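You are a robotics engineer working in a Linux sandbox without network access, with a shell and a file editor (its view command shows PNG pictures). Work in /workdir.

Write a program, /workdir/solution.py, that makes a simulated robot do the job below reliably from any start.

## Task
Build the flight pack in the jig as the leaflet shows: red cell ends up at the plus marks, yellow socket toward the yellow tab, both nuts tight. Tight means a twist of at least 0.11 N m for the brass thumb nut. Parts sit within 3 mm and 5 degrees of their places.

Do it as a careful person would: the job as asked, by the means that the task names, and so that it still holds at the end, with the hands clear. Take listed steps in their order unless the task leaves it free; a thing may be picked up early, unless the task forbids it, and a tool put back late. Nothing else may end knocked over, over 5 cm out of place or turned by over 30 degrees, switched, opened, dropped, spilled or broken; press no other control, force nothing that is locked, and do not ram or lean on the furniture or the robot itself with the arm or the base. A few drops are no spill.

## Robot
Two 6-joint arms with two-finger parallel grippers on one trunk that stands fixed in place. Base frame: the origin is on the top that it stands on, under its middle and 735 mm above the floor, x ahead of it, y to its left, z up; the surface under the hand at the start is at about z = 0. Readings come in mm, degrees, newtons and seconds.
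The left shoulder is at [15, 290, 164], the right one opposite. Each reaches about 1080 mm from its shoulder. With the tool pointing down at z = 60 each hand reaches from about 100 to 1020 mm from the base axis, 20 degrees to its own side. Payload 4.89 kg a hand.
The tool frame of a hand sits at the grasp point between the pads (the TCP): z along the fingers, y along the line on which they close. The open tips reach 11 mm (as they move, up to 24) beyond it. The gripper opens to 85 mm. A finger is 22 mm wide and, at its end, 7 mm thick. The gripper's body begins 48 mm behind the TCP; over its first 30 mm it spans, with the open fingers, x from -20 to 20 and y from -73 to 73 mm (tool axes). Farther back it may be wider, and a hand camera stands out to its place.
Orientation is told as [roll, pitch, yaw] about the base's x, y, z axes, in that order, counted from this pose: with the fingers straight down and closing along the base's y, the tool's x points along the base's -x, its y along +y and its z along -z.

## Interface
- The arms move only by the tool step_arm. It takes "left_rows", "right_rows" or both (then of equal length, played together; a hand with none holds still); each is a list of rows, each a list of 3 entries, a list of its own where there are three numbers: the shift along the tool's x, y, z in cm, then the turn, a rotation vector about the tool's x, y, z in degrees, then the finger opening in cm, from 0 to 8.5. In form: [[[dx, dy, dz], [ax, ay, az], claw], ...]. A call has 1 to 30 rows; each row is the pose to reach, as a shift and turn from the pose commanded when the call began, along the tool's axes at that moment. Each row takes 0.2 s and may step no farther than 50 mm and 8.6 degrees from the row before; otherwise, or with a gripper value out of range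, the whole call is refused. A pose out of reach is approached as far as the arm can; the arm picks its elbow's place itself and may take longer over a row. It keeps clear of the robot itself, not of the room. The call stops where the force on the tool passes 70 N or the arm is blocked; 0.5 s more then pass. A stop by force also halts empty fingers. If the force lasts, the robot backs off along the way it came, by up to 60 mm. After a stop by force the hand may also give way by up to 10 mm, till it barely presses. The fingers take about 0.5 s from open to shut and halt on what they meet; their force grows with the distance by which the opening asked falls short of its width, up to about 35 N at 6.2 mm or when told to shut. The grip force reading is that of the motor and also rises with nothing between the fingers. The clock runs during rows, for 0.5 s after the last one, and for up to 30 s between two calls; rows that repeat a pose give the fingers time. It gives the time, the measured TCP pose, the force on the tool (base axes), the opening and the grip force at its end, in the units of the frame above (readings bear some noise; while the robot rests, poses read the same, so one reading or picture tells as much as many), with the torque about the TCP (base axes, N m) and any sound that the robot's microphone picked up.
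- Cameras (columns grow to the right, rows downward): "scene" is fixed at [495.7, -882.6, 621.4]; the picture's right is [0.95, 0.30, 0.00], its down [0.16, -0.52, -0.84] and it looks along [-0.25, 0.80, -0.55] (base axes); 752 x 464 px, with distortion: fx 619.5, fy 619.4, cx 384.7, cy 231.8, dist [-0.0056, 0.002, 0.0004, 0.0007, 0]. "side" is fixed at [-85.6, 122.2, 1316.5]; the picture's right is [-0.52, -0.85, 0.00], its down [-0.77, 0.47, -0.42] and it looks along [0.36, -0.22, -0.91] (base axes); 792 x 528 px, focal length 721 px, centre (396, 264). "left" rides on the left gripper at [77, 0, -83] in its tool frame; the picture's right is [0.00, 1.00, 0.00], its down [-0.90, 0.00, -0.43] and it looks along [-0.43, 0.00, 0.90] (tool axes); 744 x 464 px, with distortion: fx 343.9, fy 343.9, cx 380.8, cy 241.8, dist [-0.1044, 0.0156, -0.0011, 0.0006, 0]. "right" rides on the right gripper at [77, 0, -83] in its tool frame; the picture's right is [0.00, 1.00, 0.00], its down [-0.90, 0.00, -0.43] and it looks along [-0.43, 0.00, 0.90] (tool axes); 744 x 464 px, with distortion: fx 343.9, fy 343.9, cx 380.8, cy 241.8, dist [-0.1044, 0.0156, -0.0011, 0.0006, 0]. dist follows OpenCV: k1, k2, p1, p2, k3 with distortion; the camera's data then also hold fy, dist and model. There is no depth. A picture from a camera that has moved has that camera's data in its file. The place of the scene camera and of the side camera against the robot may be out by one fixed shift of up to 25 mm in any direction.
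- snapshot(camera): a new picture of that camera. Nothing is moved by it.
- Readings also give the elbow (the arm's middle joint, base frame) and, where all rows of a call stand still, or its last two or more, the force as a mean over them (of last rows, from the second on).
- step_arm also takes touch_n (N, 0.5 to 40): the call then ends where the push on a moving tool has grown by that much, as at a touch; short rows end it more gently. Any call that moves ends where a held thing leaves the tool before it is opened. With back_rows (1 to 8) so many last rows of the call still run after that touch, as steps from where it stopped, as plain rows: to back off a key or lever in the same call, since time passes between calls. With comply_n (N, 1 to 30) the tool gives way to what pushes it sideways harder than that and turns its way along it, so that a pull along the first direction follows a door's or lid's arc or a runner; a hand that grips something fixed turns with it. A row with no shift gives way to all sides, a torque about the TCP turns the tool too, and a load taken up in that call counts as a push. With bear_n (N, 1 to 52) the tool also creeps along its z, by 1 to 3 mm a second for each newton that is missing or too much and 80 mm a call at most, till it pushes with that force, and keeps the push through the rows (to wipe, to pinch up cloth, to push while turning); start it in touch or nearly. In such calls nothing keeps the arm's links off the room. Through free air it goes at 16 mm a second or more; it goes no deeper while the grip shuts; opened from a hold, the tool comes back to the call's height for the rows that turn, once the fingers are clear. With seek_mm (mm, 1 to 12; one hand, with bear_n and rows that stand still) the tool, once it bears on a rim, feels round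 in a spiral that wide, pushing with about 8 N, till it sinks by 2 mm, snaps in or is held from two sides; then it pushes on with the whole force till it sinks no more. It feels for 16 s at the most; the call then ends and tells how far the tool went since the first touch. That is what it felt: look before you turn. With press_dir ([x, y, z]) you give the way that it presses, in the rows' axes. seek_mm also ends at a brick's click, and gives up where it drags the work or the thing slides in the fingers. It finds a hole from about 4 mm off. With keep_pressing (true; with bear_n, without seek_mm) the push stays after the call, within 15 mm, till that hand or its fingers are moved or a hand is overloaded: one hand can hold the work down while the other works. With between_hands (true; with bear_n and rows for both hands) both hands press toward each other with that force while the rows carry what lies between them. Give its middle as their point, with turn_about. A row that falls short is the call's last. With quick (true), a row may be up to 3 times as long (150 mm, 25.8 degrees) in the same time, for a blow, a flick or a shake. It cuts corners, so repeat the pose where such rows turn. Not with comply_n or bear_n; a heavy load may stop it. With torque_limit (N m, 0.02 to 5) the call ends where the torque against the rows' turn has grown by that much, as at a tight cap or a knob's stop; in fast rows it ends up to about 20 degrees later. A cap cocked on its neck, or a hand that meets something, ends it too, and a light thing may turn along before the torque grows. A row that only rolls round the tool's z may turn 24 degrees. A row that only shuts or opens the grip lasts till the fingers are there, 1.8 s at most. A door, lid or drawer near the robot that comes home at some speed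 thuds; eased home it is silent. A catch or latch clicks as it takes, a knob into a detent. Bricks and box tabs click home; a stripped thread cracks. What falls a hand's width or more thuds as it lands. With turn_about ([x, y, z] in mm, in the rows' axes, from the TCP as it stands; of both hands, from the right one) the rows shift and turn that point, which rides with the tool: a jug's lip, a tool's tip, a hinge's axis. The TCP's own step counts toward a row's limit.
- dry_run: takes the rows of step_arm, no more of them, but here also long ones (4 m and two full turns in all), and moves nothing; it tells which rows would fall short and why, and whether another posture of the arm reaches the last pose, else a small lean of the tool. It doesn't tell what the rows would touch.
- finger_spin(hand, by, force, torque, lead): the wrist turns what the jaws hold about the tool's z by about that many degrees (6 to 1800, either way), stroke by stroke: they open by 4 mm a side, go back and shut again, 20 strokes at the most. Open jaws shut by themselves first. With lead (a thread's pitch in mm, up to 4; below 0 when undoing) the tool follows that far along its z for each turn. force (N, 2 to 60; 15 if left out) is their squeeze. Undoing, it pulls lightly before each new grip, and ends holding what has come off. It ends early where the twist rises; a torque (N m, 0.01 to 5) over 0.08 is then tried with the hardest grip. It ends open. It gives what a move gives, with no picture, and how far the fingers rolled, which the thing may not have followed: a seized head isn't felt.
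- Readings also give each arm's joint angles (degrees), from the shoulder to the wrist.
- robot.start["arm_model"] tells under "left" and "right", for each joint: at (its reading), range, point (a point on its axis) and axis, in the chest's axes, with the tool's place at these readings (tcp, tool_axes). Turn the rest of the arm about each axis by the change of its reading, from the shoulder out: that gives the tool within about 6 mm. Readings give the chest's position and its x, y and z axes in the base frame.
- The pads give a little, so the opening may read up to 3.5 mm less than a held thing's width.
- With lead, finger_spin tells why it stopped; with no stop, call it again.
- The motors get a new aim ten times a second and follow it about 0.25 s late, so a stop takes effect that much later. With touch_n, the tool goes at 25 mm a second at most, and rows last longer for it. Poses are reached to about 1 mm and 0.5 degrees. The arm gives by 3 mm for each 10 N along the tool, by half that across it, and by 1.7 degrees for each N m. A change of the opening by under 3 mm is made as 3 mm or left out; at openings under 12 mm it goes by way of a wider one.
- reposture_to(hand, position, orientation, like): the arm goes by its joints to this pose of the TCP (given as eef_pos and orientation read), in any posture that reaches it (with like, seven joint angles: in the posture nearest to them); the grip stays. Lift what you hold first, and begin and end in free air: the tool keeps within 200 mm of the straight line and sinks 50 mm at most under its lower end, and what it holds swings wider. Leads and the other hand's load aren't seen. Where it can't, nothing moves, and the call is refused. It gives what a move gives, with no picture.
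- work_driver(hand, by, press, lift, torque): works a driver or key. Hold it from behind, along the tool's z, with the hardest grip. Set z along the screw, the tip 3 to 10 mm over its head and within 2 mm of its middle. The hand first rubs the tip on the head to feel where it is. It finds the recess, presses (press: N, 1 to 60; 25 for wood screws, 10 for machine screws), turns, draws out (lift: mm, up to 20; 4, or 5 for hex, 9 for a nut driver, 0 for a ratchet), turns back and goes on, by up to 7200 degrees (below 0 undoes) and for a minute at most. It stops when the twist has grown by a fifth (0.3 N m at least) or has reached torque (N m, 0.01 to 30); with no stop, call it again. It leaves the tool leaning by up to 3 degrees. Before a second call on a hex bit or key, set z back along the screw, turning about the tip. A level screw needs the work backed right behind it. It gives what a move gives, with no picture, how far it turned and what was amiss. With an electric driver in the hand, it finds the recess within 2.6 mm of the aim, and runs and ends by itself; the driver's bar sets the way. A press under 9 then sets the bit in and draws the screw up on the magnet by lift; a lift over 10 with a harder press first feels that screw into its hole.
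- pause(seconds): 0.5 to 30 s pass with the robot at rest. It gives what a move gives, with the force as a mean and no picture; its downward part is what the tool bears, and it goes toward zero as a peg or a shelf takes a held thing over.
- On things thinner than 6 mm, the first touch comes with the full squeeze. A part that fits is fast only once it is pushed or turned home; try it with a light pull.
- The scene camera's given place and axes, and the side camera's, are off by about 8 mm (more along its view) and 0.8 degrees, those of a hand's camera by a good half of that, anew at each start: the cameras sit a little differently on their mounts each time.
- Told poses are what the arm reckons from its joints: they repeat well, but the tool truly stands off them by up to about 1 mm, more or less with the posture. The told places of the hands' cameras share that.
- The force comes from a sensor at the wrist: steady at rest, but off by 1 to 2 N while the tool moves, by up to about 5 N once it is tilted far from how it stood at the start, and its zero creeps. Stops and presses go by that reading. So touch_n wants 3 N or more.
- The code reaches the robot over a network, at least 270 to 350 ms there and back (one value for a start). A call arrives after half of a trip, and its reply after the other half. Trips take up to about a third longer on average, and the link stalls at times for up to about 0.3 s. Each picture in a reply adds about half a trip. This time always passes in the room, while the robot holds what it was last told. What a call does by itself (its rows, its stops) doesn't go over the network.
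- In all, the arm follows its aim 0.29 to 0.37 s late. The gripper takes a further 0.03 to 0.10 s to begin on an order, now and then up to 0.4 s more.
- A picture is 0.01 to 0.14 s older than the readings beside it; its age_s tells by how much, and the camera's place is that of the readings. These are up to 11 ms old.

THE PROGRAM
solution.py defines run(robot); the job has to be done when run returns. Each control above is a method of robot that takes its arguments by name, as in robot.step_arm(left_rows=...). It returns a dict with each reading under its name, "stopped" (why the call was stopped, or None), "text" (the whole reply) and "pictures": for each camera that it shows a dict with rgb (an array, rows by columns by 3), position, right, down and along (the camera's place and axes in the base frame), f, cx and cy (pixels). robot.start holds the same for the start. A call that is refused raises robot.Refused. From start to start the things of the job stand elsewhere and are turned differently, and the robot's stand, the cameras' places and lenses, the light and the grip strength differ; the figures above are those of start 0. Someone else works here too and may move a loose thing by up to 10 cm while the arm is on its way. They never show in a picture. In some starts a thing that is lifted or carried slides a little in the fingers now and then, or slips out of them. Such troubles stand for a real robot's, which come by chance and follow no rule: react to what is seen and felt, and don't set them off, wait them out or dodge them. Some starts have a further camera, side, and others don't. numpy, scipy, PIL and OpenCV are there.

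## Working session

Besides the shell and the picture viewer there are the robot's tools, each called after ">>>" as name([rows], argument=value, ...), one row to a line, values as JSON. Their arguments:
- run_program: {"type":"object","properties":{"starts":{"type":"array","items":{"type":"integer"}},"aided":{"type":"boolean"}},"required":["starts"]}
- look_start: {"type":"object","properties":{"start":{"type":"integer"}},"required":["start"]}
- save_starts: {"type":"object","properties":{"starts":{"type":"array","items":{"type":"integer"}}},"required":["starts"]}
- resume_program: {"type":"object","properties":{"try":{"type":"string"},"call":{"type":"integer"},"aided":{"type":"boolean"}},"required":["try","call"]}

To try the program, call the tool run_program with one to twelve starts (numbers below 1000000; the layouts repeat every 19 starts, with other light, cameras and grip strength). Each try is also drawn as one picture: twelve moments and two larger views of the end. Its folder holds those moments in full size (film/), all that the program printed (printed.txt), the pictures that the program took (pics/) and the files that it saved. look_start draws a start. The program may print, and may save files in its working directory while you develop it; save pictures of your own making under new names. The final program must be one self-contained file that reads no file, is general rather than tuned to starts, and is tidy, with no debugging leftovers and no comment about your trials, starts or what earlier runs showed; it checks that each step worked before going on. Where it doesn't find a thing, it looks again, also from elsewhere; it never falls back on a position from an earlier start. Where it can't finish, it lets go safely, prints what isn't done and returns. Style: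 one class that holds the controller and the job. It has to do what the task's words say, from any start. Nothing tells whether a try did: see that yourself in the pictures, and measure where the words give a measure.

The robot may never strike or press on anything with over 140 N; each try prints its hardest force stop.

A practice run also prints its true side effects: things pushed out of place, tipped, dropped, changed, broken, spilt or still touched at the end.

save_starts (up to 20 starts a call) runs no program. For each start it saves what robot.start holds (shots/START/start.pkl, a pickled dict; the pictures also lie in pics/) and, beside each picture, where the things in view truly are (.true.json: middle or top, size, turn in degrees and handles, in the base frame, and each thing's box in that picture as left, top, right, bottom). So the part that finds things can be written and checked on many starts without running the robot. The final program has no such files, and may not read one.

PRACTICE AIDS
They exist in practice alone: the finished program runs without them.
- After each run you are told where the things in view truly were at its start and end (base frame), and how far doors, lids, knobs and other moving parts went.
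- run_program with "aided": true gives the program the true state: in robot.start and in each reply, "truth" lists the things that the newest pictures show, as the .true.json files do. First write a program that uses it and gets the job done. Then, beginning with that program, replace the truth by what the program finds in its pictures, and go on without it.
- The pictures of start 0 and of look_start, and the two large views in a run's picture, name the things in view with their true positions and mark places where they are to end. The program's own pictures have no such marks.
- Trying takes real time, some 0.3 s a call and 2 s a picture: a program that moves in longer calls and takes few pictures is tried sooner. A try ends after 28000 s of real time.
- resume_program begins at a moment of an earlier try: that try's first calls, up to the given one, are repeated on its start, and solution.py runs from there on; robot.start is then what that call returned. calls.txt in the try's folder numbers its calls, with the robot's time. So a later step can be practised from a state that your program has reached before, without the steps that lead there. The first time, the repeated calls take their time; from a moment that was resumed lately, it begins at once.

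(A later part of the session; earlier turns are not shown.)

```bash
cd /workdir && cat src/e.py
```

```text
    # ---------------------------------------------------------------------------------- planning

    def others(self, part):
        """All that stands about, but for this part and what the hands hold."""
        return [one for one in self.things if not any(one is it for it in (part, *self.load.values()))]

    def seat(self, step):
        """The pose in which a step's part is to end."""
        for one in self.things:
            if one.fitted and one.kind == "carrier":
                return one.pose @ frame(*step.place)
        return self.jig.pose @ frame(z=JIG_TOP) @ frame(*step.place)

    def grip_for(self, part, yaw, lean):
        """The tool's pose in the part's frame when it holds the part."""
        width, x, tips = HOLDS[part.kind]
        past_stud = 38 * np.sign(lean) if part.kind == "carrier" and abs(lean) > 15 else 0
        pads = frame(x, yaw=yaw) @ frame(past_stud, pitch=lean)
        grip = pads @ frame(z=finger_reach(width) - PAD_DEPTH) @ DOWN
        return frame(z=tips - underside(grip, gripper_boxes(width)[:1])) @ grip

    def strain(self, hand, pose):
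        """How awkward it is for the arm to stand like this; infinite where it may not."""
        heading, radius, z, pitch, roll, twist = self.posture(hand, pose)
        forearm = z - WRIST_BACK * pose[2, 2] + WRIST_LENGTH * np.sin(np.radians(pitch))
        ahead = np.sqrt(radius ** 2 - WRIST_ASIDE ** 2) - WRIST_LENGTH * np.cos(np.radians(pitch))
        reach = np.hypot(ahead, forearm + TRAVEL_HEIGHT - SHOULDER_HEIGHT)
        studs = [carry(one.pose, level(STUDS, 0)) for one in self.things
                 if one.kind == "carrier" and tilt_of(one.pose) < 95]
        if abs(twist) > TWIST_LIMIT or radius < 200 or reach > LONGEST_REACH or forearm < 175 \
                or not all(self.shoulder_is_clear(hand, heading, points, 15) for points in studs):
            return np.inf
        return (abs(twist) + pitch ** 2 + roll ** 2) / 60 + radius / 100 + max(0, 250 - radius) / 4

    def room(self, pose, opening, points):
        """How near the hand comes to the points and, less strictly, to the table."""
        boxes = gripper_boxes(opening)
        return min(clearance(pose, boxes, points), 2 * underside(pose, boxes))

    def obstacles(self, part, place):
        points = self.points(self.others(part))
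        return points[norm(points[:, :2] - place[:2, 3], axis=1) < 300]

    def suits(self, hand, part, pose, width):
        """Whether the hand has room to stand at this pose while it holds the part."""
        return self.strain(hand, pose) < np.inf and self.room(pose, width + 3, self.obstacles(part, pose)) > 0.5

    def ways_to_place(self, part, goal):
        """For each hand and lean, the cost of each turn of the grip with the part at the goal."""
        width, points, ways = HOLDS[part.kind][0], self.obstacles(part, goal), {}
        leans = [lean for lean in ((0,) if part.kind == "nut" else LEANS)
                 if clearance(self.grip_for(part, 0, lean), gripper_boxes(width + 8), skin(part.kind)) > 2]
        for lean, yaw in product(leans, range(0, 360, 15 if part.kind in ROUND else 180)):
            pose = goal @ self.grip_for(part, yaw, lean)
            strains = {hand: self.strain(hand, pose) for hand in SIDE}
            room = self.room(pose, width + 5, points) if min(strains.values()) < np.inf else 0
            for hand, strain in strains.items():
                if room > 1 and strain < np.inf:
                    ways.setdefault((hand, lean), {})[yaw] = 30 / min(room, 6) + strain
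        return ways

    def ways_to_take(self, part, grip, width, points, costs):
        """The plans for a grip, with each hand in costs, opened as wide as there is room."""
        costs = {hand: cost + self.strain(hand, part.pose @ grip) for hand, cost in costs.items()}
        for spare in (16, 8) if min(costs.values()) < np.inf else ():
            opening = min(width + spare, 85)
            room = min(self.room(part.pose @ grip, opening, points), (opening - width) / 2)
            for hand, cost in costs.items():
                if room > 1.5 and cost < np.inf:
                    yield SimpleNamespace(cost=cost + 40 / room, hand=hand, part=part, grip=grip, width=width,
                                          opening=opening)

    def ways_to_fit(self, part, goal):
        """The plans by which one grip takes a standing part from where it is to the goal."""
        points, turns = self.obstacles(part, part.pose), range(0, 360, 15 if part.kind in ROUND else 180)
        for ((hand, lean), costs), yaw in product(self.ways_to_place(part, goal).items(), turns):
            last_yaw = min(costs, key=costs.get) if part.kind in ROUND else yaw
            for plan in self.ways_to_take(part, self.grip_for(part, yaw, lean), HOLDS[part.kind][0], points,
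                                          {hand: costs.get(last_yaw, np.inf)}):
                plan.turn = frame(yaw=last_yaw - yaw)
                yield plan

    def rest_for(self, kind, grip, width):
        """The best way to leave a part on the table out of this grip: its rank, the tool's tilt, the pose."""
        ways = [(np.inf, 0.0, frame())]
        for rank, rest in rests(kind):
            tilt = 180 - tilt_of(rest @ grip)
            if tilt < 62 and underside(rest @ grip, gripper_boxes(width + 10)) > 1:
                ways.append((rank, tilt, rest))
        return min(ways, key=lambda way: way[:2])

    def ways_to_clear(self, part, below=np.inf):
        """The plans by which a part, however it lies, can be taken to a rest of a rank below this one."""
        points, spins = self.obstacles(part, part.pose), range(0, 180, 30 if part.kind in ROUND else 180)
        for (width, pinch), spin, lean in product(PINCHES[part.kind], spins, range(0, 360, 15)):
            pads = frame(yaw=spin) @ pinch @ frame(pitch=lean)
            if tilt_of(part.pose @ pads) > 50 or abs((part.pose @ pads)[2, 1]) > 0.55:
                continue
            for depth, twist in product((8, 3, -2), (0, 180)):
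                grip = pads @ frame(z=finger_reach(width) - depth, yaw=twist) @ DOWN
                rank, tilt, _ = self.rest_for(part.kind, grip, width)
                cost = 150 * rank + tilt ** 2 / 60 + 2 * (8 - depth) + 40 * abs((part.pose @ grip)[2, 1])
                if rank < below and clearance(grip, gripper_boxes(width + 8), skin(part.kind)) > 2:
                    yield from self.ways_to_take(part, grip, width, points, dict.fromkeys(SIDE, cost))

    def approach(self, plan, height):
        """The tool's pose on its way down to the plan's grip, square to the line on which the fingers close."""
        pose = plan.part.pose @ plan.grip
        return frame(*height * ((0, 0, 1) - pose[:3, 1] * pose[2, 1])) @ pose

    def way_is_free(self, plan):
        points = self.obstacles(plan.part, plan.part.pose)
        return all(self.room(self.approach(plan, height), plan.opening, points) > 0.5 for height in (15, 30, 50, 75))

    def choose(self, plans, ends_well):
        """The roomiest and plainest of the plans that an arm can carry out."""
        tried = []
        for plan in sorted(plans, key=lambda plan: plan.cost):
            choice = (plan.hand, id(plan.part), round(tilt_of(plan.grip)))
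            if tried.count(choice) < 6 and self.way_is_free(plan):
                tried.append(choice)
                self.take_over(plan.hand)
                if self.in_reach(plan.hand, plan.part.pose @ plan.grip) and ends_well(plan):
                    self.note('plan', plan.part.kind, plan.hand, plan.part.pose[:3, 3], 'tilt', round(180 - tilt_of(plan.part.pose @ plan.grip)), 'lean', round(180 - tilt_of(plan.grip)), 'at', plan.grip[:3, 3], 'open', plan.opening, 'cost', float(plan.cost), len(tried))
                    return plan
        return None

    def plan_step(self, step, parts):
        goal = frame(z=step.rest) @ self.seat(step)
        return self.choose([plan for part in parts for plan in self.ways_to_fit(part, goal)],
                           lambda plan: self.in_reach(plan.hand, goal @ plan.turn @ plan.grip))

    def spare_places(self, part, rest):
        """A few free places on the table for the part, near it and near both arms if that can be."""
        places = np.array(list(product(range(180, 561, 20), range(-460, 461, 20))), float)
        size = norm(carry(rest, skin(part.kind))[:, :2], axis=1).max()
        gap = cKDTree(self.points(self.others(part))[:, :2]).query(places)[0] - size
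        radii = [norm(places - base, axis=1) for base in self.base.values()]
        merit = np.minimum(gap, 60) - 0.1 * norm(places - part.pose[:2, 3], axis=1) \
            - 0.3 * np.maximum(np.max(radii, axis=0) - 720, 0) - 0.3 * np.maximum(330 - np.min(radii, axis=0), 0)
        merit[(gap < 20) | (np.min(radii, axis=0) < 270) | ~self.vacant(places, self.others(part))] = -np.inf
        for _ in range(6):
            if merit.max() > -np.inf:
                place = places[merit.argmax()]
                merit[norm(places - place, axis=1) < 70] = -np.inf
                yield frame(*place)

    def leads_on(self, part, pose, rank):
        """Whether a part that is left in this pose is upright, or can be brought nearer to that."""
        before, part.pose = part.pose, pose
        possible = rank == 0 or any(self.strain(plan.hand, pose @ plan.grip) < 30 and self.way_is_free(plan)
                                    for plan in self.ways_to_clear(part, rank))
        part.pose = before
        return possible

    def spare_pose(self, hand, part, grip, width):
        """A pose in a free place in which the hand can leave the part out of this grip, if there is one.

        A part that is left lying is best stood up again if its top points away from the arm.
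        """
        rank, _, rest = self.rest_for(part.kind, grip, width)
        for place in self.spare_places(part, rest):
            away = (place[:2, 3] - self.base[hand]) / norm(place[:2, 3] - self.base[hand])
            poses = [place @ frame(yaw=yaw) @ rest for yaw in range(0, 360, 30)]
            poses = [pose for pose in poses if self.suits(hand, part, pose @ grip, width + 8)]
            poses.sort(key=lambda pose: self.strain(hand, pose @ grip) - 40 * min(0.3, pose[:2, 2] @ away))
            for pose in poses[:3]:
                if self.in_reach(hand, pose @ grip) and self.leads_on(part, pose, rank):
                    return pose
        return None

    # --------------------------------------------------------------------------- taking and leaving

    def sight(self, hand, part, span):
        """Look at a part where it stands and correct its pose; it may be out by span."""
        view = self.view(hand)
        up, turn = 0 if part.kind in ROUND else 1.2, 0 if part.kind in ROUND and stands(part) else span / 2
        pose, share = fit([view], part.kind, part.pose, (span, span, up, 0, 0, turn), self.others(part))
        self.show('sight', view, part.kind, pose, share, difference(part.pose, pose))
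        if share < (0.4 if stands(part) else 0.3) or not self.colours_agree([view], part.kind, pose):
            raise RuntimeError(f"the {name(part.kind)} is not where it was seen")
        part.pose = pose

    def pick(self, plan):
        """Come down to the part, looking at it on the way, and take it."""
        hand, part = self.last_hand, self.last_part = plan.hand, plan.part
        self.opening[hand] = plan.opening
        self.travel(hand, self.lifted(hand, self.approach(plan, 30)))
        self.sight(hand, part, 8)
        for height, span in ((30, 3), (0, 2)):
            if self.feel(hand, self.approach(plan, height)) > 2:
                raise RuntimeError(f"something is in the way to the {name(part.kind)}")
            self.sight(hand, part, span)
        part.home, part.width, part.grip = part.pose, plan.width, inv(self.tool(hand)) @ part.pose
        part.grip[1, 3] = inv(plan.grip)[1, 3]
        self.set_fingers(hand, 0)
        self.note('closed', self.state[hand + '_opening'], self.state[hand + '_finger_force'], self.state[hand + '_ft_force'])
        if not self.is_between_fingers(hand, part.width):
            self.set_fingers(hand, plan.opening)
            raise RuntimeError(f"the {name(part.kind)} is not between the fingers")
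        self.load[hand] = part
        self.shift(hand, frame(z=12) @ self.aim[hand])

    def ease(self, hand):
        """Stop pushing down, so that the hand stays where it is when the fingers open."""
        self.play(hand, [at_height(self.aim[hand], self.tool(hand)[2, 3])])

    def let_go(self, hand, spare):
        self.load[hand] = None
        self.set_fingers(hand, min(self.state[hand + "_opening"] + spare, 85))
        self.rise(hand, 45)

    def set_aside(self, hand):
        """Set the held part down in a free place, or else where it came from."""
        part = self.load[hand]
        pose = self.spare_pose(hand, part, inv(part.grip), part.width)
        pose = part.home if pose is None else pose
        self.note('aside', pose[:3, 3], tilt_of(pose), 'tool tilt', 180 - tilt_of(pose @ inv(part.grip)))
        self.travel(hand, self.lifted(hand, pose @ inv(part.grip)))
        self.load[hand], part.pose = None, pose
        self.feel(hand, frame(z=-2.5) @ pose @ inv(part.grip), 5)
        self.ease(hand)
        self.let_go(hand, 10)

    def clear(self, parts):
        """Move the first of these parts that can be taken to a free place. Tells whether one could."""
        for part in parts:
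            plan = self.choose(self.ways_to_clear(part), lambda plan: self.spare_pose(
                plan.hand, plan.part, plan.grip, plan.width) is not None)
            if plan:
                self.pick(plan)
                self.set_aside(plan.hand)
                if part.kind not in ROUND and tilt_of(part.home) > 45:
                    self.recover()
                return True
        return False

    def candidates(self, kind):
        """The loose parts that can serve as this kind; a cell may have to be turned over for it."""
        spare = [part for part in self.loose() if part.kind in CELLS and {kind, part.kind} == set(CELLS)]
        for part in sorted(spare, key=stands):
            if tilt_of(part.pose) > 60 or not any(one.kind == kind for one in self.loose()):
                relabel(part)
        return [part for part in self.loose() if part.kind == kind]

    def fetch(self, step):
        """Take a part for the step, in a grip that suits its seat; first clear what hinders that."""
        moved = []
        for _ in range(6):
            parts = self.candidates(step.kind)
            if self.clear([part for part in self.loose() if not self.vacant(middle(part)[None, :2], [self.jig])[0]]):
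                continue
            if self.occupants(step):
                raise RuntimeError(f"a {name(step.kind)} lies in the way at the seat")
            if not parts:
                raise RuntimeError(f"no {name(step.kind)} is in sight")
            plan = self.plan_step(step, [part for part in parts if stands(part)])
            if plan:
                self.pick(plan)
                return plan
            nearest = sorted(self.loose(), key=lambda part: norm(middle(part) - middle(parts[0])))
            neighbours = [part for part in nearest[1:4]
                          if norm(middle(part) - middle(parts[0])) < 150 and id(part) not in moved]
            if not self.clear(sorted(parts, key=stands) + neighbours):
                break
            moved.append(id(self.last_part))
        raise RuntimeError(f"no hand has room to take the {name(step.kind)} to its seat")

    # ------------------------------------------------------------------------------------ fitting

    def see_pack(self, view):
        """Correct where the jig and the carrier are, as this view shows them."""
        for part in self.things:
            if part.fitted and part.kind in ("jig", "carrier"):
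                start, span = (part.pose, 2.0) if part is self.jig else (self.jig.pose @ frame(z=JIG_TOP), 0.7)
                others = self.others(part) + [self.load[view.hand]]
                pose, share = fit([view], part.kind, start, (span, span, 0, 0, 0, 0.5), others)
                self.show('pack', view, part.kind, pose, share, difference(start, pose))
                part.pose = pose if share > 0.5 else start

    def see_load(self, hand):
        """Where the held part is. It may have sagged or swung between the pads, or shifted anyhow."""
        view, part = self.view(hand), self.load[hand]
        hinge = frame(*carry(view.tool, (0, 0, finger_reach(view.opening) - PAD_DEPTH)),
                      yaw=np.degrees(np.arctan2(-view.tool[0, 1], view.tool[1, 1])))
        swing = 0.5 if part.kind == "nut" else 6
        sagged, shifted = (fit([view], part.kind, view.tool @ part.grip, span, self.others(part), hinge)
                           for span in ((0.2, 0.7, 10, 0.3, swing, 0.3), (8, 0.7, 10, 0.5, 10, 0.5)))
        pose, share = sagged if sagged[1] > shifted[1] - 0.12 else shifted
        self.show('held', view, part.kind, pose, share, difference(inv(hinge) @ view.tool @ part.grip, inv(hinge) @ pose))
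        self.note('shares', float(sagged[1]), float(shifted[1]))
        if share < 0.4:
            raise RuntimeError(f"the {name(part.kind)} does not sit in the fingers as it did")
        part.pose = pose
        return inv(view.tool) @ pose

    def insert(self, plan, step):
        """Lower the held part onto its seat and push it home; aim anew if it catches.

        A nut that meets no thread is upside down. It is set aside, and the answer is False.
        """
        hand, part = plan.hand, plan.part

        def goal(z, aside=(0, 0)):
            return frame(*aside, z) @ self.seat(step) @ plan.turn @ inv(part.grip)

        self.travel(hand, self.lifted(hand, goal(step.entry + 15)))
        for aside in ((0, 0), (0, 0), (1, 0), (-1, 0), (0, 1), (0, -1)):
            part.grip = self.see_load(hand)
            if not self.suits(hand, part, goal(step.rest), part.width):
                raise RuntimeError(f"the {name(part.kind)} has shifted too far in the fingers")
            self.feel(hand, goal(step.entry + 10))
            self.see_pack(self.view(hand))
            droop = (self.tool(hand) - self.aim[hand])[:2, :3] @ part.grip[:3, 3]
            self.feel(hand, goal(step.entry + 3, aside - droop))
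            short = self.feel(hand, goal(step.rest - 3, aside - droop), 12)
            if part.kind == "nut" and short < 1.5:
                part.grip = part.grip @ relabel(part)
                self.set_aside(hand)
                return False
            self.ease(hand)
            self.see_load(hand)
            self.note('off', difference(self.seat(step) @ plan.turn, part.pose))
            if (part.pose - self.seat(step))[2, 3] < step.rest + 2.5:
                return True
            self.rise(hand, 15)
        raise RuntimeError(f"the {name(part.kind)} does not go in")

    def twist_held(self, hand):
        """Turn the nut on in small steps. Gives the greatest twist that it bears at rest."""
        posture = self.posture(hand, self.aim[hand])
        self.shift(hand, self.posed(hand, np.r_[posture[:5], np.clip(posture[5], -70, 150)]))
        zero, greatest = self.state[hand + "_ft_torque"][2], 0.0
        opening = self.state[hand + "_opening"]
        self.set_fingers(hand, 0)
        for _ in range(32):
            self.play(hand, [self.aim[hand] @ frame(yaw=2.5)] * 2)
            greatest = max(greatest, self.state[hand + "_ft_torque"][2] - zero)
            if greatest >= NUT_TWIST:
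                break
        self.note('twist', float(greatest), _, self.state[hand + '_opening'], self.state[hand + '_finger_force'])
        self.set_fingers(hand, opening)
        return greatest

    def tighten(self, hand, step):
        """Spin the nut down its stud till it holds the twist."""
        self.load[hand] = None
        lowest = self.seat(step)[2, 3] + HOLDS["nut"][2] + finger_reach(HOLDS["nut"][0])
        for _ in range(8):
            self.state = self.robot.finger_spin(hand=hand, by=900, torque=NUT_TWIST, lead=THREAD_PITCH)
            stopped, self.opening[hand] = self.state["stopped"], self.state[hand + "_opening"]
            self.resume(hand)
            self.note('spin', self.state['fingers rolled'], stopped, self.tool(hand)[:3, 3], self.state[hand + '_ft_force'])
            if self.aim[hand][2, 3] < lowest:
                self.shift(hand, at_height(self.aim[hand], lowest + 1))
            if stopped and self.twist_held(hand) >= LEAST_TWIST:
                return
        raise RuntimeError("the nut does not get tight")

    def height_over_seat(self, hand, step, part):
        """How far above its seat a look shows the step's part; infinite if it does not show."""
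        view = self.view(hand)
        found, share = self.sighting([view], step.kind, step, self.others(part))
        self.show('check', view, step.kind, found.pose, share, difference(self.seat(step), found.pose))
        return (found.pose - self.seat(step))[2, 3] if share > 0.55 else np.inf

    def confirm(self, plan, step):
        """Make sure that the part is home; press a cell down that has not slid home by itself."""
        hand = plan.hand
        for turn in (0, 50, -100):
            posture = self.posture(hand, self.aim[hand])
            posture[5] -= turn * np.sign(posture[5])
            if turn:
                self.travel(hand, self.posed(hand, posture))
            if self.height_over_seat(hand, step, plan.part) < 2.8:
                plan.part.pose, plan.part.fitted = self.seat(step), True
                return
            if step.kind == "minus":
                goal = frame(z=step.rest - 3) @ self.seat(step) @ plan.turn @ plan.grip
                self.opening[hand] = 0
                self.travel(hand, self.lifted(hand, goal))
                self.feel(hand, goal, 8)
                self.opening[hand] = plan.opening
                self.rise(hand)
        raise RuntimeError(f"the {name(step.kind)} does not show in its seat")

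    def occupants(self, step):
        """The loose parts of the step's kind that are in or right above its seat."""
        near = 0.55 * np.ptp(skin(step.kind)[:, 0])
        return [part for part in self.loose()
                if part.kind == step.kind and norm(middle(part)[:2] - self.seat(step)[:2, 3]) < near]

    def find_at_seat(self, step):
        """Look whether a part that is nowhere else is at its seat. Gives a plan if so."""
        part, known = thing(step.kind, frame(z=step.rest) @ self.seat(step)), self.things
        doubles = [id(one) for one in self.occupants(step)[:1]]
        elsewhere = self.things = [one for one in known if id(one) not in doubles]
        plan = self.plan_step(step, [part]) if self.lacking(step.kind) else None
        self.things = known
        if not plan:
            return None
        self.opening[plan.hand], plan.turn = plan.opening, frame()
        self.travel(plan.hand, self.lifted(plan.hand, frame(z=45) @ part.pose @ plan.grip))
        self.things = elsewhere + [part]
        if self.height_over_seat(plan.hand, step, part) > step.rest + 4:
            self.things = known
            return None
        if step.kind == "nut":
            self.feel(plan.hand, part.pose @ plan.grip)
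        return plan

    # ------------------------------------------------------------------------------------ the job

    def assemble(self):
        """Carry out the leaflet's next step. Of like steps, one whose part has fallen into its seat is first."""
        alike = [step for step in self.steps if step.kind == self.steps[0].kind]
        step = next(filter(self.occupants, alike), alike[0])
        plan = self.find_at_seat(step)
        for _ in range(3):
            if plan is None:
                plan = self.fetch(step)
                plan = plan if self.insert(plan, step) else None
        if plan is None:
            raise RuntimeError("the nut finds no thread either way up")
        if step.kind == "nut":
            self.tighten(plan.hand, step)
        self.let_go(plan.hand, 5 if step.kind in ROUND else 10)
        self.confirm(plan, step)
        self.steps.remove(step)

    def free_hands(self):
        """Set aside what a hand still holds, and lift both hands clear."""
        for hand in SIDE:
            if self.load[hand]:
                self.set_aside(hand)
            self.rise(hand, max(0, LOOKOUT_HEIGHT - self.aim[hand][2, 3]))
            self.opening[hand] = 85.0

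    def recover(self, attempt=1):
        """Free the hands and find the parts anew, looking closely where one was last handled."""
        self.free_hands()
        offsets = np.roll(SWEEP_OFFSETS, 1 - attempt)
        views = self.look_about(self.last_hand, middle(self.last_part), LOOKOUT_HEIGHT)
        self.take_stock(views + self.look_round(offsets[0]), offsets[1:3])

    def persist(self):
        """Carry out the next step; after a mishap, recover and try again."""
        kind = self.steps[0].kind
        for attempt in range(7):
            try:
                if attempt:
                    self.recover(attempt)
                return self.assemble()
            except (RuntimeError, self.robot.Refused) as mishap:
                print(f"While fitting the {name(kind)}: {mishap}.")
                self.note('mishap')
        raise RuntimeError(f"the {name(kind)} could not be fitted")

    def withdraw(self):
        """Leave both hands open, empty and clear of the work."""
        try:
            self.free_hands()
            for hand in SIDE:
                self.park(hand)
        except (RuntimeError, self.robot.Refused) as mishap:
            print(f"The hands could not be drawn back all the way: {mishap}.")

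    def build(self):
        try:
            self.survey()
            while self.steps:
                self.note('==', self.steps[0].kind)
                self.persist()
            print("The pack is built and both nuts are tight.")
        except (RuntimeError, self.robot.Refused) as mishap:
            left = ", ".join(name(step.kind) for step in self.steps)
            print(f"Stopped because {mishap}. Not fitted: {left}.")
        self.withdraw()


def run(robot):
    PackBuilder(robot).build()
```

```bash
cd /workdir && cat src/a.py
```

```text
"""Build the flight pack in its jig, with two arms and their hand cameras.

Lengths are in mm and angles in degrees. Poses are 4 x 4 matrices in the base frame. A part's own
frame has its origin under its middle, z up, and x toward its yellow mark, tab, socket or window.
"""
from collections import namedtuple
from functools import lru_cache
from itertools import product
from types import SimpleNamespace

import cv2
import numpy as np
from numpy.linalg import inv, norm
from scipy.ndimage import map_coordinates
from scipy.optimize import least_squares
from scipy.spatial import ConvexHull, cKDTree
from scipy.spatial.transform import Rotation


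# ---------------------------------------------------------------------------------------- geometry

def frame(x=0.0, y=0.0, z=0.0, roll=0.0, pitch=0.0, yaw=0.0):
    pose = np.eye(4)
    pose[:3, :3] = Rotation.from_euler("xyz", [roll, pitch, yaw], degrees=True).as_matrix()
    pose[:3, 3] = x, y, z
    return pose


def carry(pose, points):
    """Points of the pose's own frame, told in the frame in which the pose is given."""
    return np.asarray(points, float) @ pose[:3, :3].T + pose[:3, 3]


def nudge(pose, step, hinge=None):
    """The pose shifted by step[:3] and turned by step[3:], along and about the axes of the hinge.

    Without a hinge these are the base's axes, through the pose's origin.
    """
    hinge = frame(*pose[:3, 3]) if hinge is None else hinge
    move = frame(*step[:3])
    move[:3, :3] = Rotation.from_rotvec(step[3:], degrees=True).as_matrix()
    return hinge @ move @ inv(hinge) @ pose


def rotation_vector(matrix):
    return Rotation.from_matrix(matrix[:3, :3]).as_rotvec(degrees=True)


def difference(start, end):
    """The step with which nudge takes start to end."""
    return np.r_[end[:3, 3] - start[:3, 3], rotation_vector(end[:3, :3] @ start[:3, :3].T)]


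def yaw_of(pose):
    return np.degrees(np.arctan2(pose[1, 0], pose[0, 0]))


def tilt_of(pose):
    return np.degrees(np.arccos(np.clip(pose[2, 2], -1, 1)))


def at_height(pose, z):
    return frame(z=z - pose[2, 3]) @ pose


def circle(diameter, x=0.0, y=0.0, corners=24):
    angle = np.linspace(0, 2 * np.pi, corners, endpoint=False)
    return np.c_[np.cos(angle), np.sin(angle)] * diameter / 2 * (1 + 3.3 / corners ** 2) + (x, y)


def oblong(length, width, radius=0.0, x=0.0, y=0.0):
    angle = np.radians([a + b for a in (0, 90, 180, 270) for b in (0, 30, 60, 90)])
    corners = np.repeat([(1, 1), (-1, 1), (-1, -1), (1, -1)], 4, axis=0)
    inner = corners * (length / 2 - radius, width / 2 - radius)
    return inner + radius * np.c_[np.cos(angle), np.sin(angle)] + (x, y)


def level(outline, z):
    return np.c_[outline, np.full(len(outline), z)]


def mark(outline, z):
    """A flat outline on a part: it shows in pictures and hides nothing."""
    return SimpleNamespace(corners=level(outline, z), planes=None)


def solid(corners):
    """A convex piece of a part: its outline shows in pictures and it hides what is behind it."""
    corners = np.array(corners, float)
    planes = np.unique(ConvexHull(corners).equations.round(5), axis=0)
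    return SimpleNamespace(corners=corners, planes=planes)


def prism(outline, bottom, top):
    return solid(np.r_[level(outline, bottom), level(outline, top)])


def turned(*profile, at=(0, 0)):
    """A round solid, by its diameter at several heights."""
    return solid(np.concatenate([level(circle(diameter, *at), z) for diameter, z in profile]))


def hides(piece, eye, points):
    """Which of the points the solid piece hides from the eye; all in the piece's frame."""
    near = piece.planes[:, :3] @ eye + piece.planes[:, 3] + 0.15
    far = points @ piece.planes[:, :3].T + piece.planes[:, 3] + 0.15
    crossing = near / np.where(near == far, 1e-9, near - far)
    enters = np.where((near > 0) & (far <= 0), crossing, 0).max(axis=1)
    leaves = np.where((near <= 0) & (far > 0), crossing, 1).min(axis=1)
    return (enters < leaves) & ~((near > 0) & (far > 0)).any(axis=1)


# --------------------------------------------------------------------------------------- the parts

PLUS_POCKETS = [(-23.2, -11.6), (0.0, 11.6), (23.2, -11.6)]
MINUS_POCKETS = [(-23.2, 11.6), (0.0, -11.6), (23.2, 11.6)]
STUDS = [(-43.6, 0.0), (43.6, 0.0)]
RINGS = list(product((-52.0, 0.0, 52.0), (-30.0, 30.0)))
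JIG_TOP, STAND_TOP = 12.0, 5.0
POCKET_FLOOR, BLOCK_TOP, FLANGE_TOP, STUD_TOP = 5.0, 28.0, 11.0, 98.0
CELL_LENGTH, COVER_HEIGHT, NUT_HEIGHT = 70.0, 75.0, 18.0
FENCE = [(0, JIG_TOP), (7.9, JIG_TOP), (7.9, JIG_TOP + 10), (2, JIG_TOP + 10), (0, JIG_TOP + 8)]

SHAPES = {
    "jig": [
        prism(oblong(189, 109, 5), JIG_TOP - 1, JIG_TOP),
        mark(oblong(12, 16, x=74.2), JIG_TOP),
        *[mark(circle(9, x, y, 12), JIG_TOP + 0.5) for x in (-82.05, 82.05) for y in (-43.05, 43.05)],
        *[solid([(x, side * (28.13 + out), z) for x in (-58.55, 58.55) for out, z in FENCE])
          for side in (-1, 1)],
        *[solid([(side * (55.66 + out), y, z) for y in ends for out, z in FENCE])
          for side, ends in ((-1, (-28, 28)), (1, (-28, -8.6)), (1, (8.6, 28)))]],
    "carrier": [
        prism(oblong(110, 55, 3), 0, FLANGE_TOP),
        prism(oblong(104, 49, 2), FLANGE_TOP, BLOCK_TOP),
        prism(oblong(10, 12, 1, x=61), 0, 10),
        *[mark(circle(22, *place), BLOCK_TOP) for place in PLUS_POCKETS + MINUS_POCKETS],
        *[turned((5, BLOCK_TOP), (5, STUD_TOP - 1.6), (2.5, STUD_TOP), at=place) for place in STUDS]],
    "plus": [turned((19.5, 0), (20.7, 0.6), (20.7, 59.8)), turned((21.3, 59.8), (21.3, 68.2), (19.5, 69)),
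             mark(circle(8.3, corners=12), 69.7)],
    "minus": [turned((19.5, 1), (21.3, 1.8), (21.3, 10.2)), turned((20.7, 10.2), (20.7, 69.4), (19.5, 70)),
              mark(circle(19.4), 70)],
    "board": [
        prism(oblong(100.5, 46, 3), 0, 2),
        prism(oblong(25.7, 13.4, 1.5, x=14), 2, 15),
        *[mark(circle(3.4, x, corners=12), 15) for x in (9, 19)],
        *[mark(circle(6.15, *place, 12), 2) for place in STUDS]],
    "cover": [
        prism(oblong(110, 55, 3), 0, COVER_HEIGHT),
        mark(oblong(110, 55, 3), COVER_HEIGHT),
        mark(oblong(105, 50), 0),
        mark(oblong(28.8, 16.8, x=14), COVER_HEIGHT),
        *[mark(circle(6.5, *place, 12), COVER_HEIGHT) for place in STUDS]],
    "nut": [prism(circle(17), 0, NUT_HEIGHT), mark(circle(17), NUT_HEIGHT),
            mark(circle(5.4, corners=12), NUT_HEIGHT)],
    "stand": [
        prism(oblong(150, 100, 5), 0, STAND_TOP),
        *[prism(circle(28.5, *place), STAND_TOP, 23) for place in RINGS]],
    "leaflet": [solid([(x, y, z) for y in (-210, 210)
                       for x, z in ((0, 0), (173, 259), (193, 259), (193, 0))])],
    "trunk": [prism(circle(90), 0, 95), prism(oblong(150, 56, 5), 90, 106)],
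}


@lru_cache(maxsize=None)
def skin(kind):
    """Points all over the solid pieces of a part, a few mm apart."""
    spacing = 10.0 if kind == "leaflet" else 3.0
    points = []
    for piece in SHAPES[kind]:
        if piece.planes is None:
            continue
        for a, b, c in piece.corners[ConvexHull(piece.corners).simplices]:
            count = int(max(norm(a - b), norm(b - c), norm(c - a)) / spacing) + 2
            u, v = np.tril_indices(count)
            points.append(a + (np.outer(u, b - a) + np.outer(v, c - b)) / (count - 1))
    points = np.concatenate(points)
    return points[np.unique((points / spacing).round(), axis=0, return_index=True)[1]]


CELLS, ROUND = ("plus", "minus"), ("plus", "minus", "nut")
NAMES = {"plus": "red-up cell", "minus": "red-down cell"}
OTHER_WAY_UP = {"plus": "minus", "minus": "plus", "nut": "nut"}


def name(kind):
    return NAMES.get(kind, kind)


def thing(kind, pose, fitted=False):
    return SimpleNamespace(kind=kind, pose=pose, fitted=fitted)


def middle(part):
    return carry(part.pose, skin(part.kind).mean(axis=0))


def stands(part):
    return tilt_of(part.pose) < 4


def resting(kind, roll=0, pitch=0, yaw=0):
    """The pose of a part that is turned like this and rests on the table at the origin."""
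    turn = frame(0, 0, 0, roll, pitch, yaw)
    points = carry(turn, skin(kind))
    return frame(*-points.mean(axis=0)[:2], -points[:, 2].min()) @ turn


def relabel(part):
    """Tell a round part's pose from its other end. Gives the change, in the part's frame."""
    change = frame(z=NUT_HEIGHT if part.kind == "nut" else CELL_LENGTH, roll=180)
    part.kind, part.pose = OTHER_WAY_UP[part.kind], part.pose @ change
    return change


def straighten(part):
    """Tell a round part's pose from its lower end, with y level, and upright if it nearly is."""
    if tilt_of(part.pose) > 90:
        relabel(part)
    (x, y, _), half = part.pose[:3, 2], (NUT_HEIGHT if part.kind == "nut" else CELL_LENGTH) / 2
    part.pose = frame(*carry(part.pose, (0, 0, half)), pitch=0 if stands(part) else tilt_of(part.pose),
                      yaw=np.degrees(np.arctan2(y, x))) @ frame(z=-half)


def overlap(part, other):
    """The share of a part's core that lies well inside of another thing."""
    core = carry(inv(other.pose), (carry(part.pose, skin(part.kind)) + middle(part)) / 2)
    return np.any([(core @ piece.planes[:, :3].T + piece.planes[:, 3] < -2).all(axis=1)
                   for piece in SHAPES[other.kind] if piece.planes is not None], axis=0).mean()


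# --------------------------------------------------------------------------------------- the robot

SIDE = {"left": 1, "right": -1}
DOWN = frame(pitch=180)                             # the tool with its fingers straight down
CAMERA_MOUNT = frame(77, 0, -82.8, roll=-25.48, yaw=90)
WRIST_BACK, WRIST_ASIDE = 242.0, 127.0              # wrist: behind the TCP, beside the arm's plane
WRIST_LENGTH = 100.0                                # from the wrist to the forearm's end
SHOULDER_HEIGHT, SHOULDER_RADIUS = 164.0, 70.0
LONGEST_REACH = 795.0                               # from the shoulder to the forearm's end
TWIST_LIMIT = 168.0
PAD_DEPTH = 6.0                                     # parts are held this far from the finger tips


def finger_reach(opening):
    """How far the finger tips stand beyond the TCP."""
    return np.interp(opening, (0, 14, 21, 35, 49, 55, 70, 85),
                     (23.7, 24.1, 23.9, 22.9, 20.8, 20.0, 16.2, 10.7))


@lru_cache(maxsize=64)
def gripper_boxes(opening):
    """The hand as boxes in the tool frame, each as its x, y and z range; the fingers come first."""
    gap, tip = opening / 2, finger_reach(opening)
    finger = [((-11, 11), (gap, gap + 7.5), (tip - 7, tip)),
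              ((-11, 11), (gap, gap + 13.5), (tip - 38, tip - 7)),
              ((-14, 14), (gap + 2, min(gap + 33, 74)), (tip - 70, tip - 38)),
              ((-20, 20), (gap + 2, 74), (-80, -48))]
    mirrored = [(xs, (-ys[1], -ys[0]), zs) for xs, ys, zs in finger]
    body = [((-20, 20), (-45, 45), (-80, -48)), ((-57, 40), (-74, 74), (-125, -80)),
            ((60, 100), (-16, 16), (-118, -80)), ((-60, 60), (-60, 60), (-300, -125))]
    return np.array(finger + mirrored + body, float)


def underside(pose, boxes):
    """The height of the lowest corner of the boxes of a tool at this pose."""
    return pose[2, 3] + (boxes * pose[2, :3, None]).min(axis=2).sum(axis=1).min()


def clearance(pose, boxes, points):
    """How near the boxes of a tool at this pose come to the points, up to 30 mm."""
    local = carry(inv(pose), points)
    low, high = boxes[:, :, 0], boxes[:, :, 1]
    local = local[((local > low.min(axis=0) - 30) & (local < high.max(axis=0) + 30)).all(axis=1), None]
    return norm(np.maximum(np.maximum(low - local, local - high), 0), axis=2).min(initial=30.0)
```

```bash
cd /workdir && cat src/b.py
```

```text
# ------------------------------------------------------------------------------------------ seeing

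def project(view, points):
    """The pixels at which a view shows these points."""
    x, y, depth = carry(inv(view.camera), points).T
    x, y = x / np.maximum(depth, 1), y / np.maximum(depth, 1)
    k1, k2, p1, p2, k3 = view.lens["dist"]
    r2 = np.minimum(x * x + y * y, 2.5)
    gain = 1 + r2 * (k1 + r2 * (k2 + r2 * k3))
    u = x * gain + 2 * p1 * x * y + p2 * (r2 + 2 * x * x)
    v = y * gain + 2 * p2 * x * y + p1 * (r2 + 2 * y * y)
    return np.c_[view.lens["f"] * u + view.lens["cx"], view.lens["fy"] * v + view.lens["cy"]]


def sample(image, pixels):
    """The image's values at an array of pixels; zero outside of it."""
    pixels = np.clip(pixels, -9, 9999).astype(np.float32)
    if pixels.ndim == 2:
        return cv2.remap(image, pixels[None], None, cv2.INTER_LINEAR)[0]
    return cv2.remap(image, pixels, None, cv2.INTER_LINEAR)


def set_mount(view, mount):
    """Put the view's camera on its hand and note which pixels the fingers leave free."""
    view.camera = view.tool @ mount
    view.free = np.zeros(view.image.shape[:2], np.float32)
    view.free[6:-24, 6:-6] = 1
    for ranges in gripper_boxes(view.opening)[:8]:
        pixels = project(view, carry(view.tool, list(product(*(ranges + (-1.2, 1.2))))))
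        cv2.fillConvexPoly(view.free, cv2.convexHull(pixels.astype(np.int32)), 0)


def table_colour(views):
    """The colour that the bare table has in these views of one camera."""
    table = level(list(product(range(150, 500, 10), range(-350, 350, 10))), 0)
    colours = []
    for view in views:
        pixels = project(view, table)
        colours.append(sample(view.image, pixels)[sample(view.free, pixels) == 1])
    colours = np.concatenate(colours)
    brightness = np.median(colours.mean(axis=1))
    usable = (colours.max(axis=1) < 252) & (colours.mean(axis=1) > 0.7 * brightness)
    colours = colours[usable] if usable.sum() > 100 else colours
    return brightness * np.median(colours / colours.mean(axis=1, keepdims=True), axis=0)


def ramp(values, none, full):
    return np.clip((values - none) / (full - none), 0, 1)


def colour_maps(values, table):
    """How much each pixel looks like each of the parts' colours, judged against the table's."""
    r, g, b = np.log((values + 6) / (table + 6)).astype(np.float32).T
    warm, cool, light = r - g, b - g, np.maximum(np.maximum(r, g), b)
    maps = {
        "orange": ramp(warm, 0.15, 0.35) * ramp(cool, 0.0, -0.15),
        "red": ramp(warm, 0.25, 0.55) * ramp(cool + 0.25 * warm, -0.2, 0.0),
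        "green": ramp(warm, -0.15, -0.35) * ramp(cool, 0.3, 0.15),
        "blue": ramp(cool - warm, 0.4, 0.7) * ramp(cool, 0.15, 0.3),
        "yellow": ramp(cool, -0.15, -0.45) * ramp(warm, 0.5, 0.35) * ramp(warm, -0.2, -0.05),
        "dark": ramp(np.maximum(r, g), -0.25, -0.6) * ramp(cool - warm, 0.75, 0.45),
        "pale": ramp(cool, 0.04, 0.12) * ramp(light, -0.6, -0.4) * ramp(cool - warm, 0.6, 0.4)}
    maps["cell"] = np.maximum(maps["green"], maps["red"])
    maps["brass"] = np.maximum(maps["yellow"], ramp(np.minimum(r, g), 0.12, 0.3))
    return maps


def patch(length, width, x=0.0, y=0.0, hole=(0, 0)):
    """Points that fill an oblong, leaving out a smaller oblong in its middle."""
    points = np.array(list(product(np.arange(-length / 2, length / 2 + 0.1, 1.0),
                                   np.arange(-width / 2, width / 2 + 0.1, 1.0))))
    return points[(2 * abs(points) >= hole).any(axis=1)] + (x, y)


def disc(diameter, hole=0.0):
    points = patch(diameter, diameter)
    return points[(2 * norm(points, axis=1) <= diameter) & (2 * norm(points, axis=1) >= hole)]


def block(colour, length, width, height):
    """The look of a plain box."""
    inner, outer = patch(length - 4, width - 4), patch(length + 20, width + 20, hole=(length + 4, width + 4))
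    return [(colour, z, weight, points) for weight, points in ((0.5, inner), (-0.5, outer)) for z in (height, 3)]


# What each thing looks like from above: (colour, height, weight, where in its own frame).
LOOKS = {
    "jig": [("blue", 21, 0.8, patch(124, 70, hole=(114, 60))), ("blue", 12, -1.0, patch(84, 30)),
            ("blue", 12, -0.5, patch(186, 106, hole=(156, 92))), ("yellow", 12, 0.3, patch(8, 12, 74))],
    "leaflet": [("orange", 53, 0.4, patch(16, 36, 35, 99)), ("orange", 37, 0.4, patch(12, 54, 25, -102)),
                ("orange", 121, 0.1, patch(12, 24, 81, 49)), ("pale", 12, 0.4, patch(8, 400, 8)),
                ("pale", 0, -0.4, patch(8, 400, -12))],
    "stand": [("blue", 5, 1.0, patch(144, 94)), ("blue", 5, -1.0, patch(176, 126, hole=(160, 110)))],
    "carrier": [("dark", 26, 0.8, patch(100, 46)), ("dark", 26, -0.8, patch(140, 86, hole=(120, 66))),
                ("yellow", 8, 0.3, patch(6, 8, 61))],
    "carrier on its side": block("dark", 110, 30, 52) + [("yellow", 28, 0.6, patch(6, 30, 61))],
    "cover": [("orange", z, weight, points) for z in (75, 3) for weight, points in (
        (0.5, patch(106, 52, hole=(64, 22) if z == 75 else (86, 32))), (-0.5, patch(130, 76, hole=(114, 60))))]
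    + [("dark", 75, 0.3, patch(24, 14, 14)), ("dark", 75, -0.3, patch(24, 14, -14))],
    "cover on its side": block("orange", 110, 75, 55),
    "cover on its end": block("orange", 75, 55, 110),
    "board": [("green", 2, 0.8, patch(96, 42, hole=(64, 22))), ("yellow", 14, 0.4, patch(20, 10, 14)),
              ("green", 2, -0.8, patch(124, 70, hole=(108, 54)))],
    "upright": [("cell", 28, 0.35, disc(14)), ("cell", 44, 0.35, disc(14)), ("cell", 60, 0.4, disc(14)),
                ("cell", 52, -0.6, disc(44, 30))],
    "lying": [("green", 12, 0.7, patch(52, 14, -5)), ("red", 12, 0.4, patch(6, 14, 30)),
              ("cell", 12, -0.8, patch(96, 46, hole=(80, 30)))],
    "nut": [("brass", 14, 0.7, disc(14, 6)), ("yellow", 11, 0.4, disc(12)), ("brass", 11, -1.0, disc(44, 28))],
}
GRID = 3.0


def plan_views(views, tables, area):
    """A function that gives the mean of a colour over the views on the level plane at a height."""
    xs, ys = np.meshgrid(np.arange(*area[0], GRID), np.arange(*area[1], GRID))

    @lru_cache(maxsize=None)
    def plan(colour, z):
        total, count = np.zeros((2, *xs.shape), np.float32)
        for view in views:
            lens = view.lens
            to_camera = (inv(view.camera) @ frame(xs[0, 0], ys[0, 0], z))[:3, [0, 1, 3]] * (GRID, GRID, 1)
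            matrix = np.array([(lens["f"], 0, lens["cx"]), (0, lens["fy"], lens["cy"]), (0, 0, 1)])
            pixels = cv2.initUndistortRectifyMap(matrix, np.array(lens["dist"], float), inv(to_camera),
                                                 np.eye(3), xs.shape[::-1], cv2.CV_32FC2)[0]
            free = sample(view.free, pixels) == 1
            total[free] += colour_maps(sample(view.image, pixels)[free], tables[view.hand])[colour]
            count += free
        return total / np.maximum(count, min(2, len(views)))

    plan.places = np.stack([xs, ys], axis=2)
    return plan


def search(plan, look, yaws, allowed):
    """The places where a look fits best, as (score, pose on the table), the best one first."""
    scores = []
    for yaw in yaws:
        score = 0.0
        for colour, z, weight, points in LOOKS[look]:
            cells = (points @ frame(yaw=yaw)[:2, :2].T / GRID).round().astype(int)
            half = abs(cells).max()
            kernel = np.zeros((2 * half + 1, 2 * half + 1), np.float32)
            np.add.at(kernel, (cells[:, 1] + half, cells[:, 0] + half), weight / len(cells))
            score = score + cv2.filter2D(plan(colour, z), -1, kernel, borderType=cv2.BORDER_CONSTANT)
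        scores.append(score)
    best = np.max(scores, axis=0) * allowed
    peaks = np.argwhere((best == cv2.dilate(best, np.ones((9, 9)))) & (best > 0.35))
    turn = np.argmax(scores, axis=0)
    found = [(best[i, j], frame(*plan.places[i, j], yaw=yaws[turn[i, j]])) for i, j in peaks]
    return sorted(found, key=lambda entry: -entry[0])


def without(view, things):
    """The view, less the pixels that these things fill."""
    free = view.free.copy()
    for one in things:
        for piece in SHAPES[one.kind]:
            pixels = project(view, carry(one.pose, piece.corners)).clip(-999, 1999)
            cv2.fillConvexPoly(free, cv2.convexHull(pixels.astype(np.int32)), 0)
    return SimpleNamespace(**{**vars(view), "free": cv2.erode(free, None)})


def rummage(plan, look, taken):
    """The poses, at any height and tilt, in which a look fits best.

    taken holds points on the things that are known; the space under them is left out.
    """
    origin, spacing = np.r_[plan.places[0, 0], 0], np.array((GRID, GRID, 2 * GRID))
    floor = np.zeros(plan.places.shape[1::-1], np.float32)
    cells = ((taken - origin) / spacing).round().astype(int)[:, :2]
    within = ((cells >= 0) & (cells < floor.shape)).all(axis=1)
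    np.maximum.at(floor, tuple(cells[within].T), taken[within, 2])
    floor = cv2.morphologyEx(floor, cv2.MORPH_CLOSE, None)
    volumes = {colour: np.dstack([plan(colour, z).T * (z > floor - 3) for z in np.arange(0, 200, spacing[2])])
               for colour, _, _, _ in LOOKS[look]}
    random, count = np.random.default_rng(0), 1200
    colour, height, _, _ = LOOKS[look][0]
    probes = [(volumes[colour], weight, level(random.permutation(points)[:40], z - height))
              for colour, z, weight, points in LOOKS[look]]

    def score(places, turns):
        return sum(weight * map_coordinates(
            volume, (((places - origin)[:, None] + points @ turns.inv().as_matrix()) / spacing).T, order=1
        ).mean(axis=0) for volume, weight, points in probes)

    odds = volumes[colour].astype(float).ravel() ** 4 + 1e-12
    seeds = np.unravel_index(random.choice(len(odds), count, p=odds / odds.sum()), volumes[colour].shape)
    places = origin + np.transpose(seeds) * spacing
    tilt = 50 if look == "lying" else 15
    axes = {"upright": (1, 1, 0), "lying": (0, 1, 1), "nut": (0, 0, 0)}.get(look, (1, 1, 1))
    angles = np.c_[np.zeros(count), random.normal(0, tilt, count), random.uniform(0, 360, count)]
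    turns = Rotation.from_euler("xyz", angles * axes, degrees=True)
    scores = score(places, turns)
    for size in np.geomspace(14, 1, 120):
        new_places = places + random.normal(0, size / 1.5, (count, 3))
        new_turns = turns * Rotation.from_rotvec(random.normal(0, size, (count, 3)) * axes, degrees=True)
        new_scores = score(new_places, new_turns)
        better = new_scores > scores
        places[better], turns[better], scores[better] = new_places[better], new_turns[better], new_scores[better]
    found = []
    for i in np.argsort(-scores):
        pose = frame(*places[i], *turns[i].as_euler("xyz", degrees=True)) @ frame(z=-height)
        if scores[i] > 0.25 and all(norm(difference(pose, other)) > 25 for other in found):
            found.append(pose)
    return found


def outline(view, kind, pose, others):
    """Points along the edges that the view shows of a part, in its frame, and their normals."""
    points, ahead = [], []
    for piece in SHAPES[kind]:
        pixels = project(view, carry(pose, piece.corners))
        if not ((pixels.max(axis=0) > 0) & (pixels.min(axis=0) < view.free.shape[::-1])).all() \
                or abs(pixels).max() > 9999:
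            continue
        ring = cv2.convexHull(pixels.astype(np.float32), returnPoints=False)[:, 0]
        lengths = np.minimum(norm(pixels[np.roll(ring, -1)] - pixels[ring], axis=1), 600)
        travelled = np.r_[0, np.cumsum(lengths)]
        stations = np.arange(1.0, travelled[-1] - 0.1, 2.5)
        corners = piece.corners[np.r_[ring, ring[0]]]
        for result, shift in ((points, 0.0), (ahead, 0.05)):
            result.append(np.stack([np.interp(stations + shift, travelled, c) for c in corners.T], 1))
    if not sum(map(len, points)):
        return np.zeros((0, 3)), np.zeros((0, 2))
    points, ahead = np.concatenate(points), np.concatenate(ahead)
    pixels = project(view, carry(pose, points))
    along = project(view, carry(pose, ahead)) - pixels
    seen = sample(view.free, pixels) == 1
    for other_kind, other_pose in [(kind, pose)] + [(other.kind, other.pose) for other in others]:
        local = carry(inv(other_pose) @ pose, points)
        eye = carry(inv(other_pose), view.camera[:3, 3])
        for piece in SHAPES[other_kind]:
            if piece.planes is not None and seen.any():
                seen[seen] = ~hides(piece, eye, local[seen])
    normals = np.c_[along[:, 1], -along[:, 0]] / (norm(along, axis=1, keepdims=True) + 1e-12)
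    return points[seen], normals[seen]


def edge_profiles(view, pixels, normals, reach):
    """How clear an edge there is, from 0 to 1, at half-pixel steps along each normal."""
    steps = np.arange(-reach - 1, reach + 1.1, 0.5)
    colours = sample(view.image, pixels[:, None] + normals[:, None] * steps[:, None])
    change = norm(colours[:, 4:] - colours[:, :-4], axis=2)
    return change / (change + 8 + 0.12 * colours[:, 2:-2].mean(axis=2))


def crests(profiles):
    """The profiles with all but their peaks set to zero."""
    inner = profiles[:, 1:-1]
    return np.pad(inner * ((inner >= profiles[:, 2:]) & (inner > profiles[:, :-2])), ((0, 0), (1, 1)))


def nearest_edges(profiles):
    """For each profile the offset of its nearest clear edge, in pixels, and whether it has one."""
    offsets = (np.arange(profiles.shape[1]) - profiles.shape[1] // 2) / 2
    peaks = crests(profiles)
    index = (peaks * np.exp(-(offsets / offsets[-1]) ** 2)).argmax(axis=1).clip(1, len(offsets) - 2)
    rows = np.arange(len(index))
    before, top, after = (profiles[rows, index + shift] for shift in (-1, 0, 1))
    fine = np.clip((before - after) / (2 * (before - 2 * top + after) - 1e-9), -1, 1) / 2
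    return offsets[index] + fine, peaks[rows, index] > 0.28


def edge_evidence(views, kind, pose, others, hinge, reach):
    """Edge profiles across a part's outline in all views, and how a nudge moves the outline."""
    profiles, slopes = [np.zeros((0, 4 * reach + 1))], [np.zeros((0, 6))]
    for view in views:
        points, normals = outline(view, kind, pose, others)
        if len(points):
            points = carry(pose, points)
            pixels = project(view, points)
            slope = np.stack([((project(view, points + 0.1 * axis) - pixels) * normals).sum(axis=1)
                              for axis in np.eye(3)], axis=1) / 0.1
            slope = slope @ hinge[:3, :3]
            slopes.append(np.c_[slope, np.radians(np.cross(carry(inv(hinge), points), slope))])
            profiles.append(edge_profiles(view, pixels, normals, reach))
    return np.concatenate(profiles), np.concatenate(slopes)


def fit(views, kind, pose, span, others=(), hinge=None):
    """Lay a part's outline on the edges in the views.

    span tells how far the pose may be out, as the six numbers of a nudge about the hinge. Gives
    the pose and the share of the outline that then lies on an edge.
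    """
    span, hinge = np.asarray(span, float), frame(*pose[:3, 3]) if hinge is None else hinge
    profiles, slopes = edge_evidence(views, kind, pose, others, hinge, 30)
    if len(slopes) < 20:
        return pose, 0.0
    random = np.random.default_rng(0)
    some = random.permutation(len(slopes))[:500]
    peaks, total = crests(profiles[some]).astype(np.float32), np.zeros(6)
    spread = np.sqrt(((slopes * span) ** 2).sum(axis=1).mean())
    for scale in (1.0, 0.3, 0.1):
        blur = np.clip(0.25 * scale * spread, 1.5, 6)
        soft = cv2.GaussianBlur(peaks, (0, 1), blur)
        trials = np.r_[[total], total + random.uniform(-1, 1, (2500, 6)) * span * scale]
        index = (2 * trials @ slopes[some].T + 60.5).astype(int).clip(0, 120)
        total = trials[soft[np.arange(len(some)), index].sum(axis=1).argmax()]
    pose = nudge(pose, total, hinge)
    prior = np.diag(1 / (span / 2 + 1e-4) ** 2)
    for reach in (4, 3, 2):
        profiles, slopes = edge_evidence(views, kind, pose, others, hinge, reach)
        if len(slopes) < 20:
            return pose, 0.0
        offsets, found = nearest_edges(profiles)
        step = np.zeros(6)
        for _ in range(6):
            weights = found / (1 + ((offsets - slopes @ step) / (0.3 * reach)) ** 2) ** 2
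            weighted = slopes.T * weights * min(1, 60 / len(slopes))
            step = np.linalg.solve(weighted @ slopes + prior, weighted @ offsets - prior @ total)
        pose, total = nudge(pose, step, hinge), total + step
    return pose, np.mean(found & (abs(offsets - slopes @ step) < 0.9))


def best(fits):
    """Of several fits the one with the greatest share."""
    return max(fits, key=lambda result: result[1])
```

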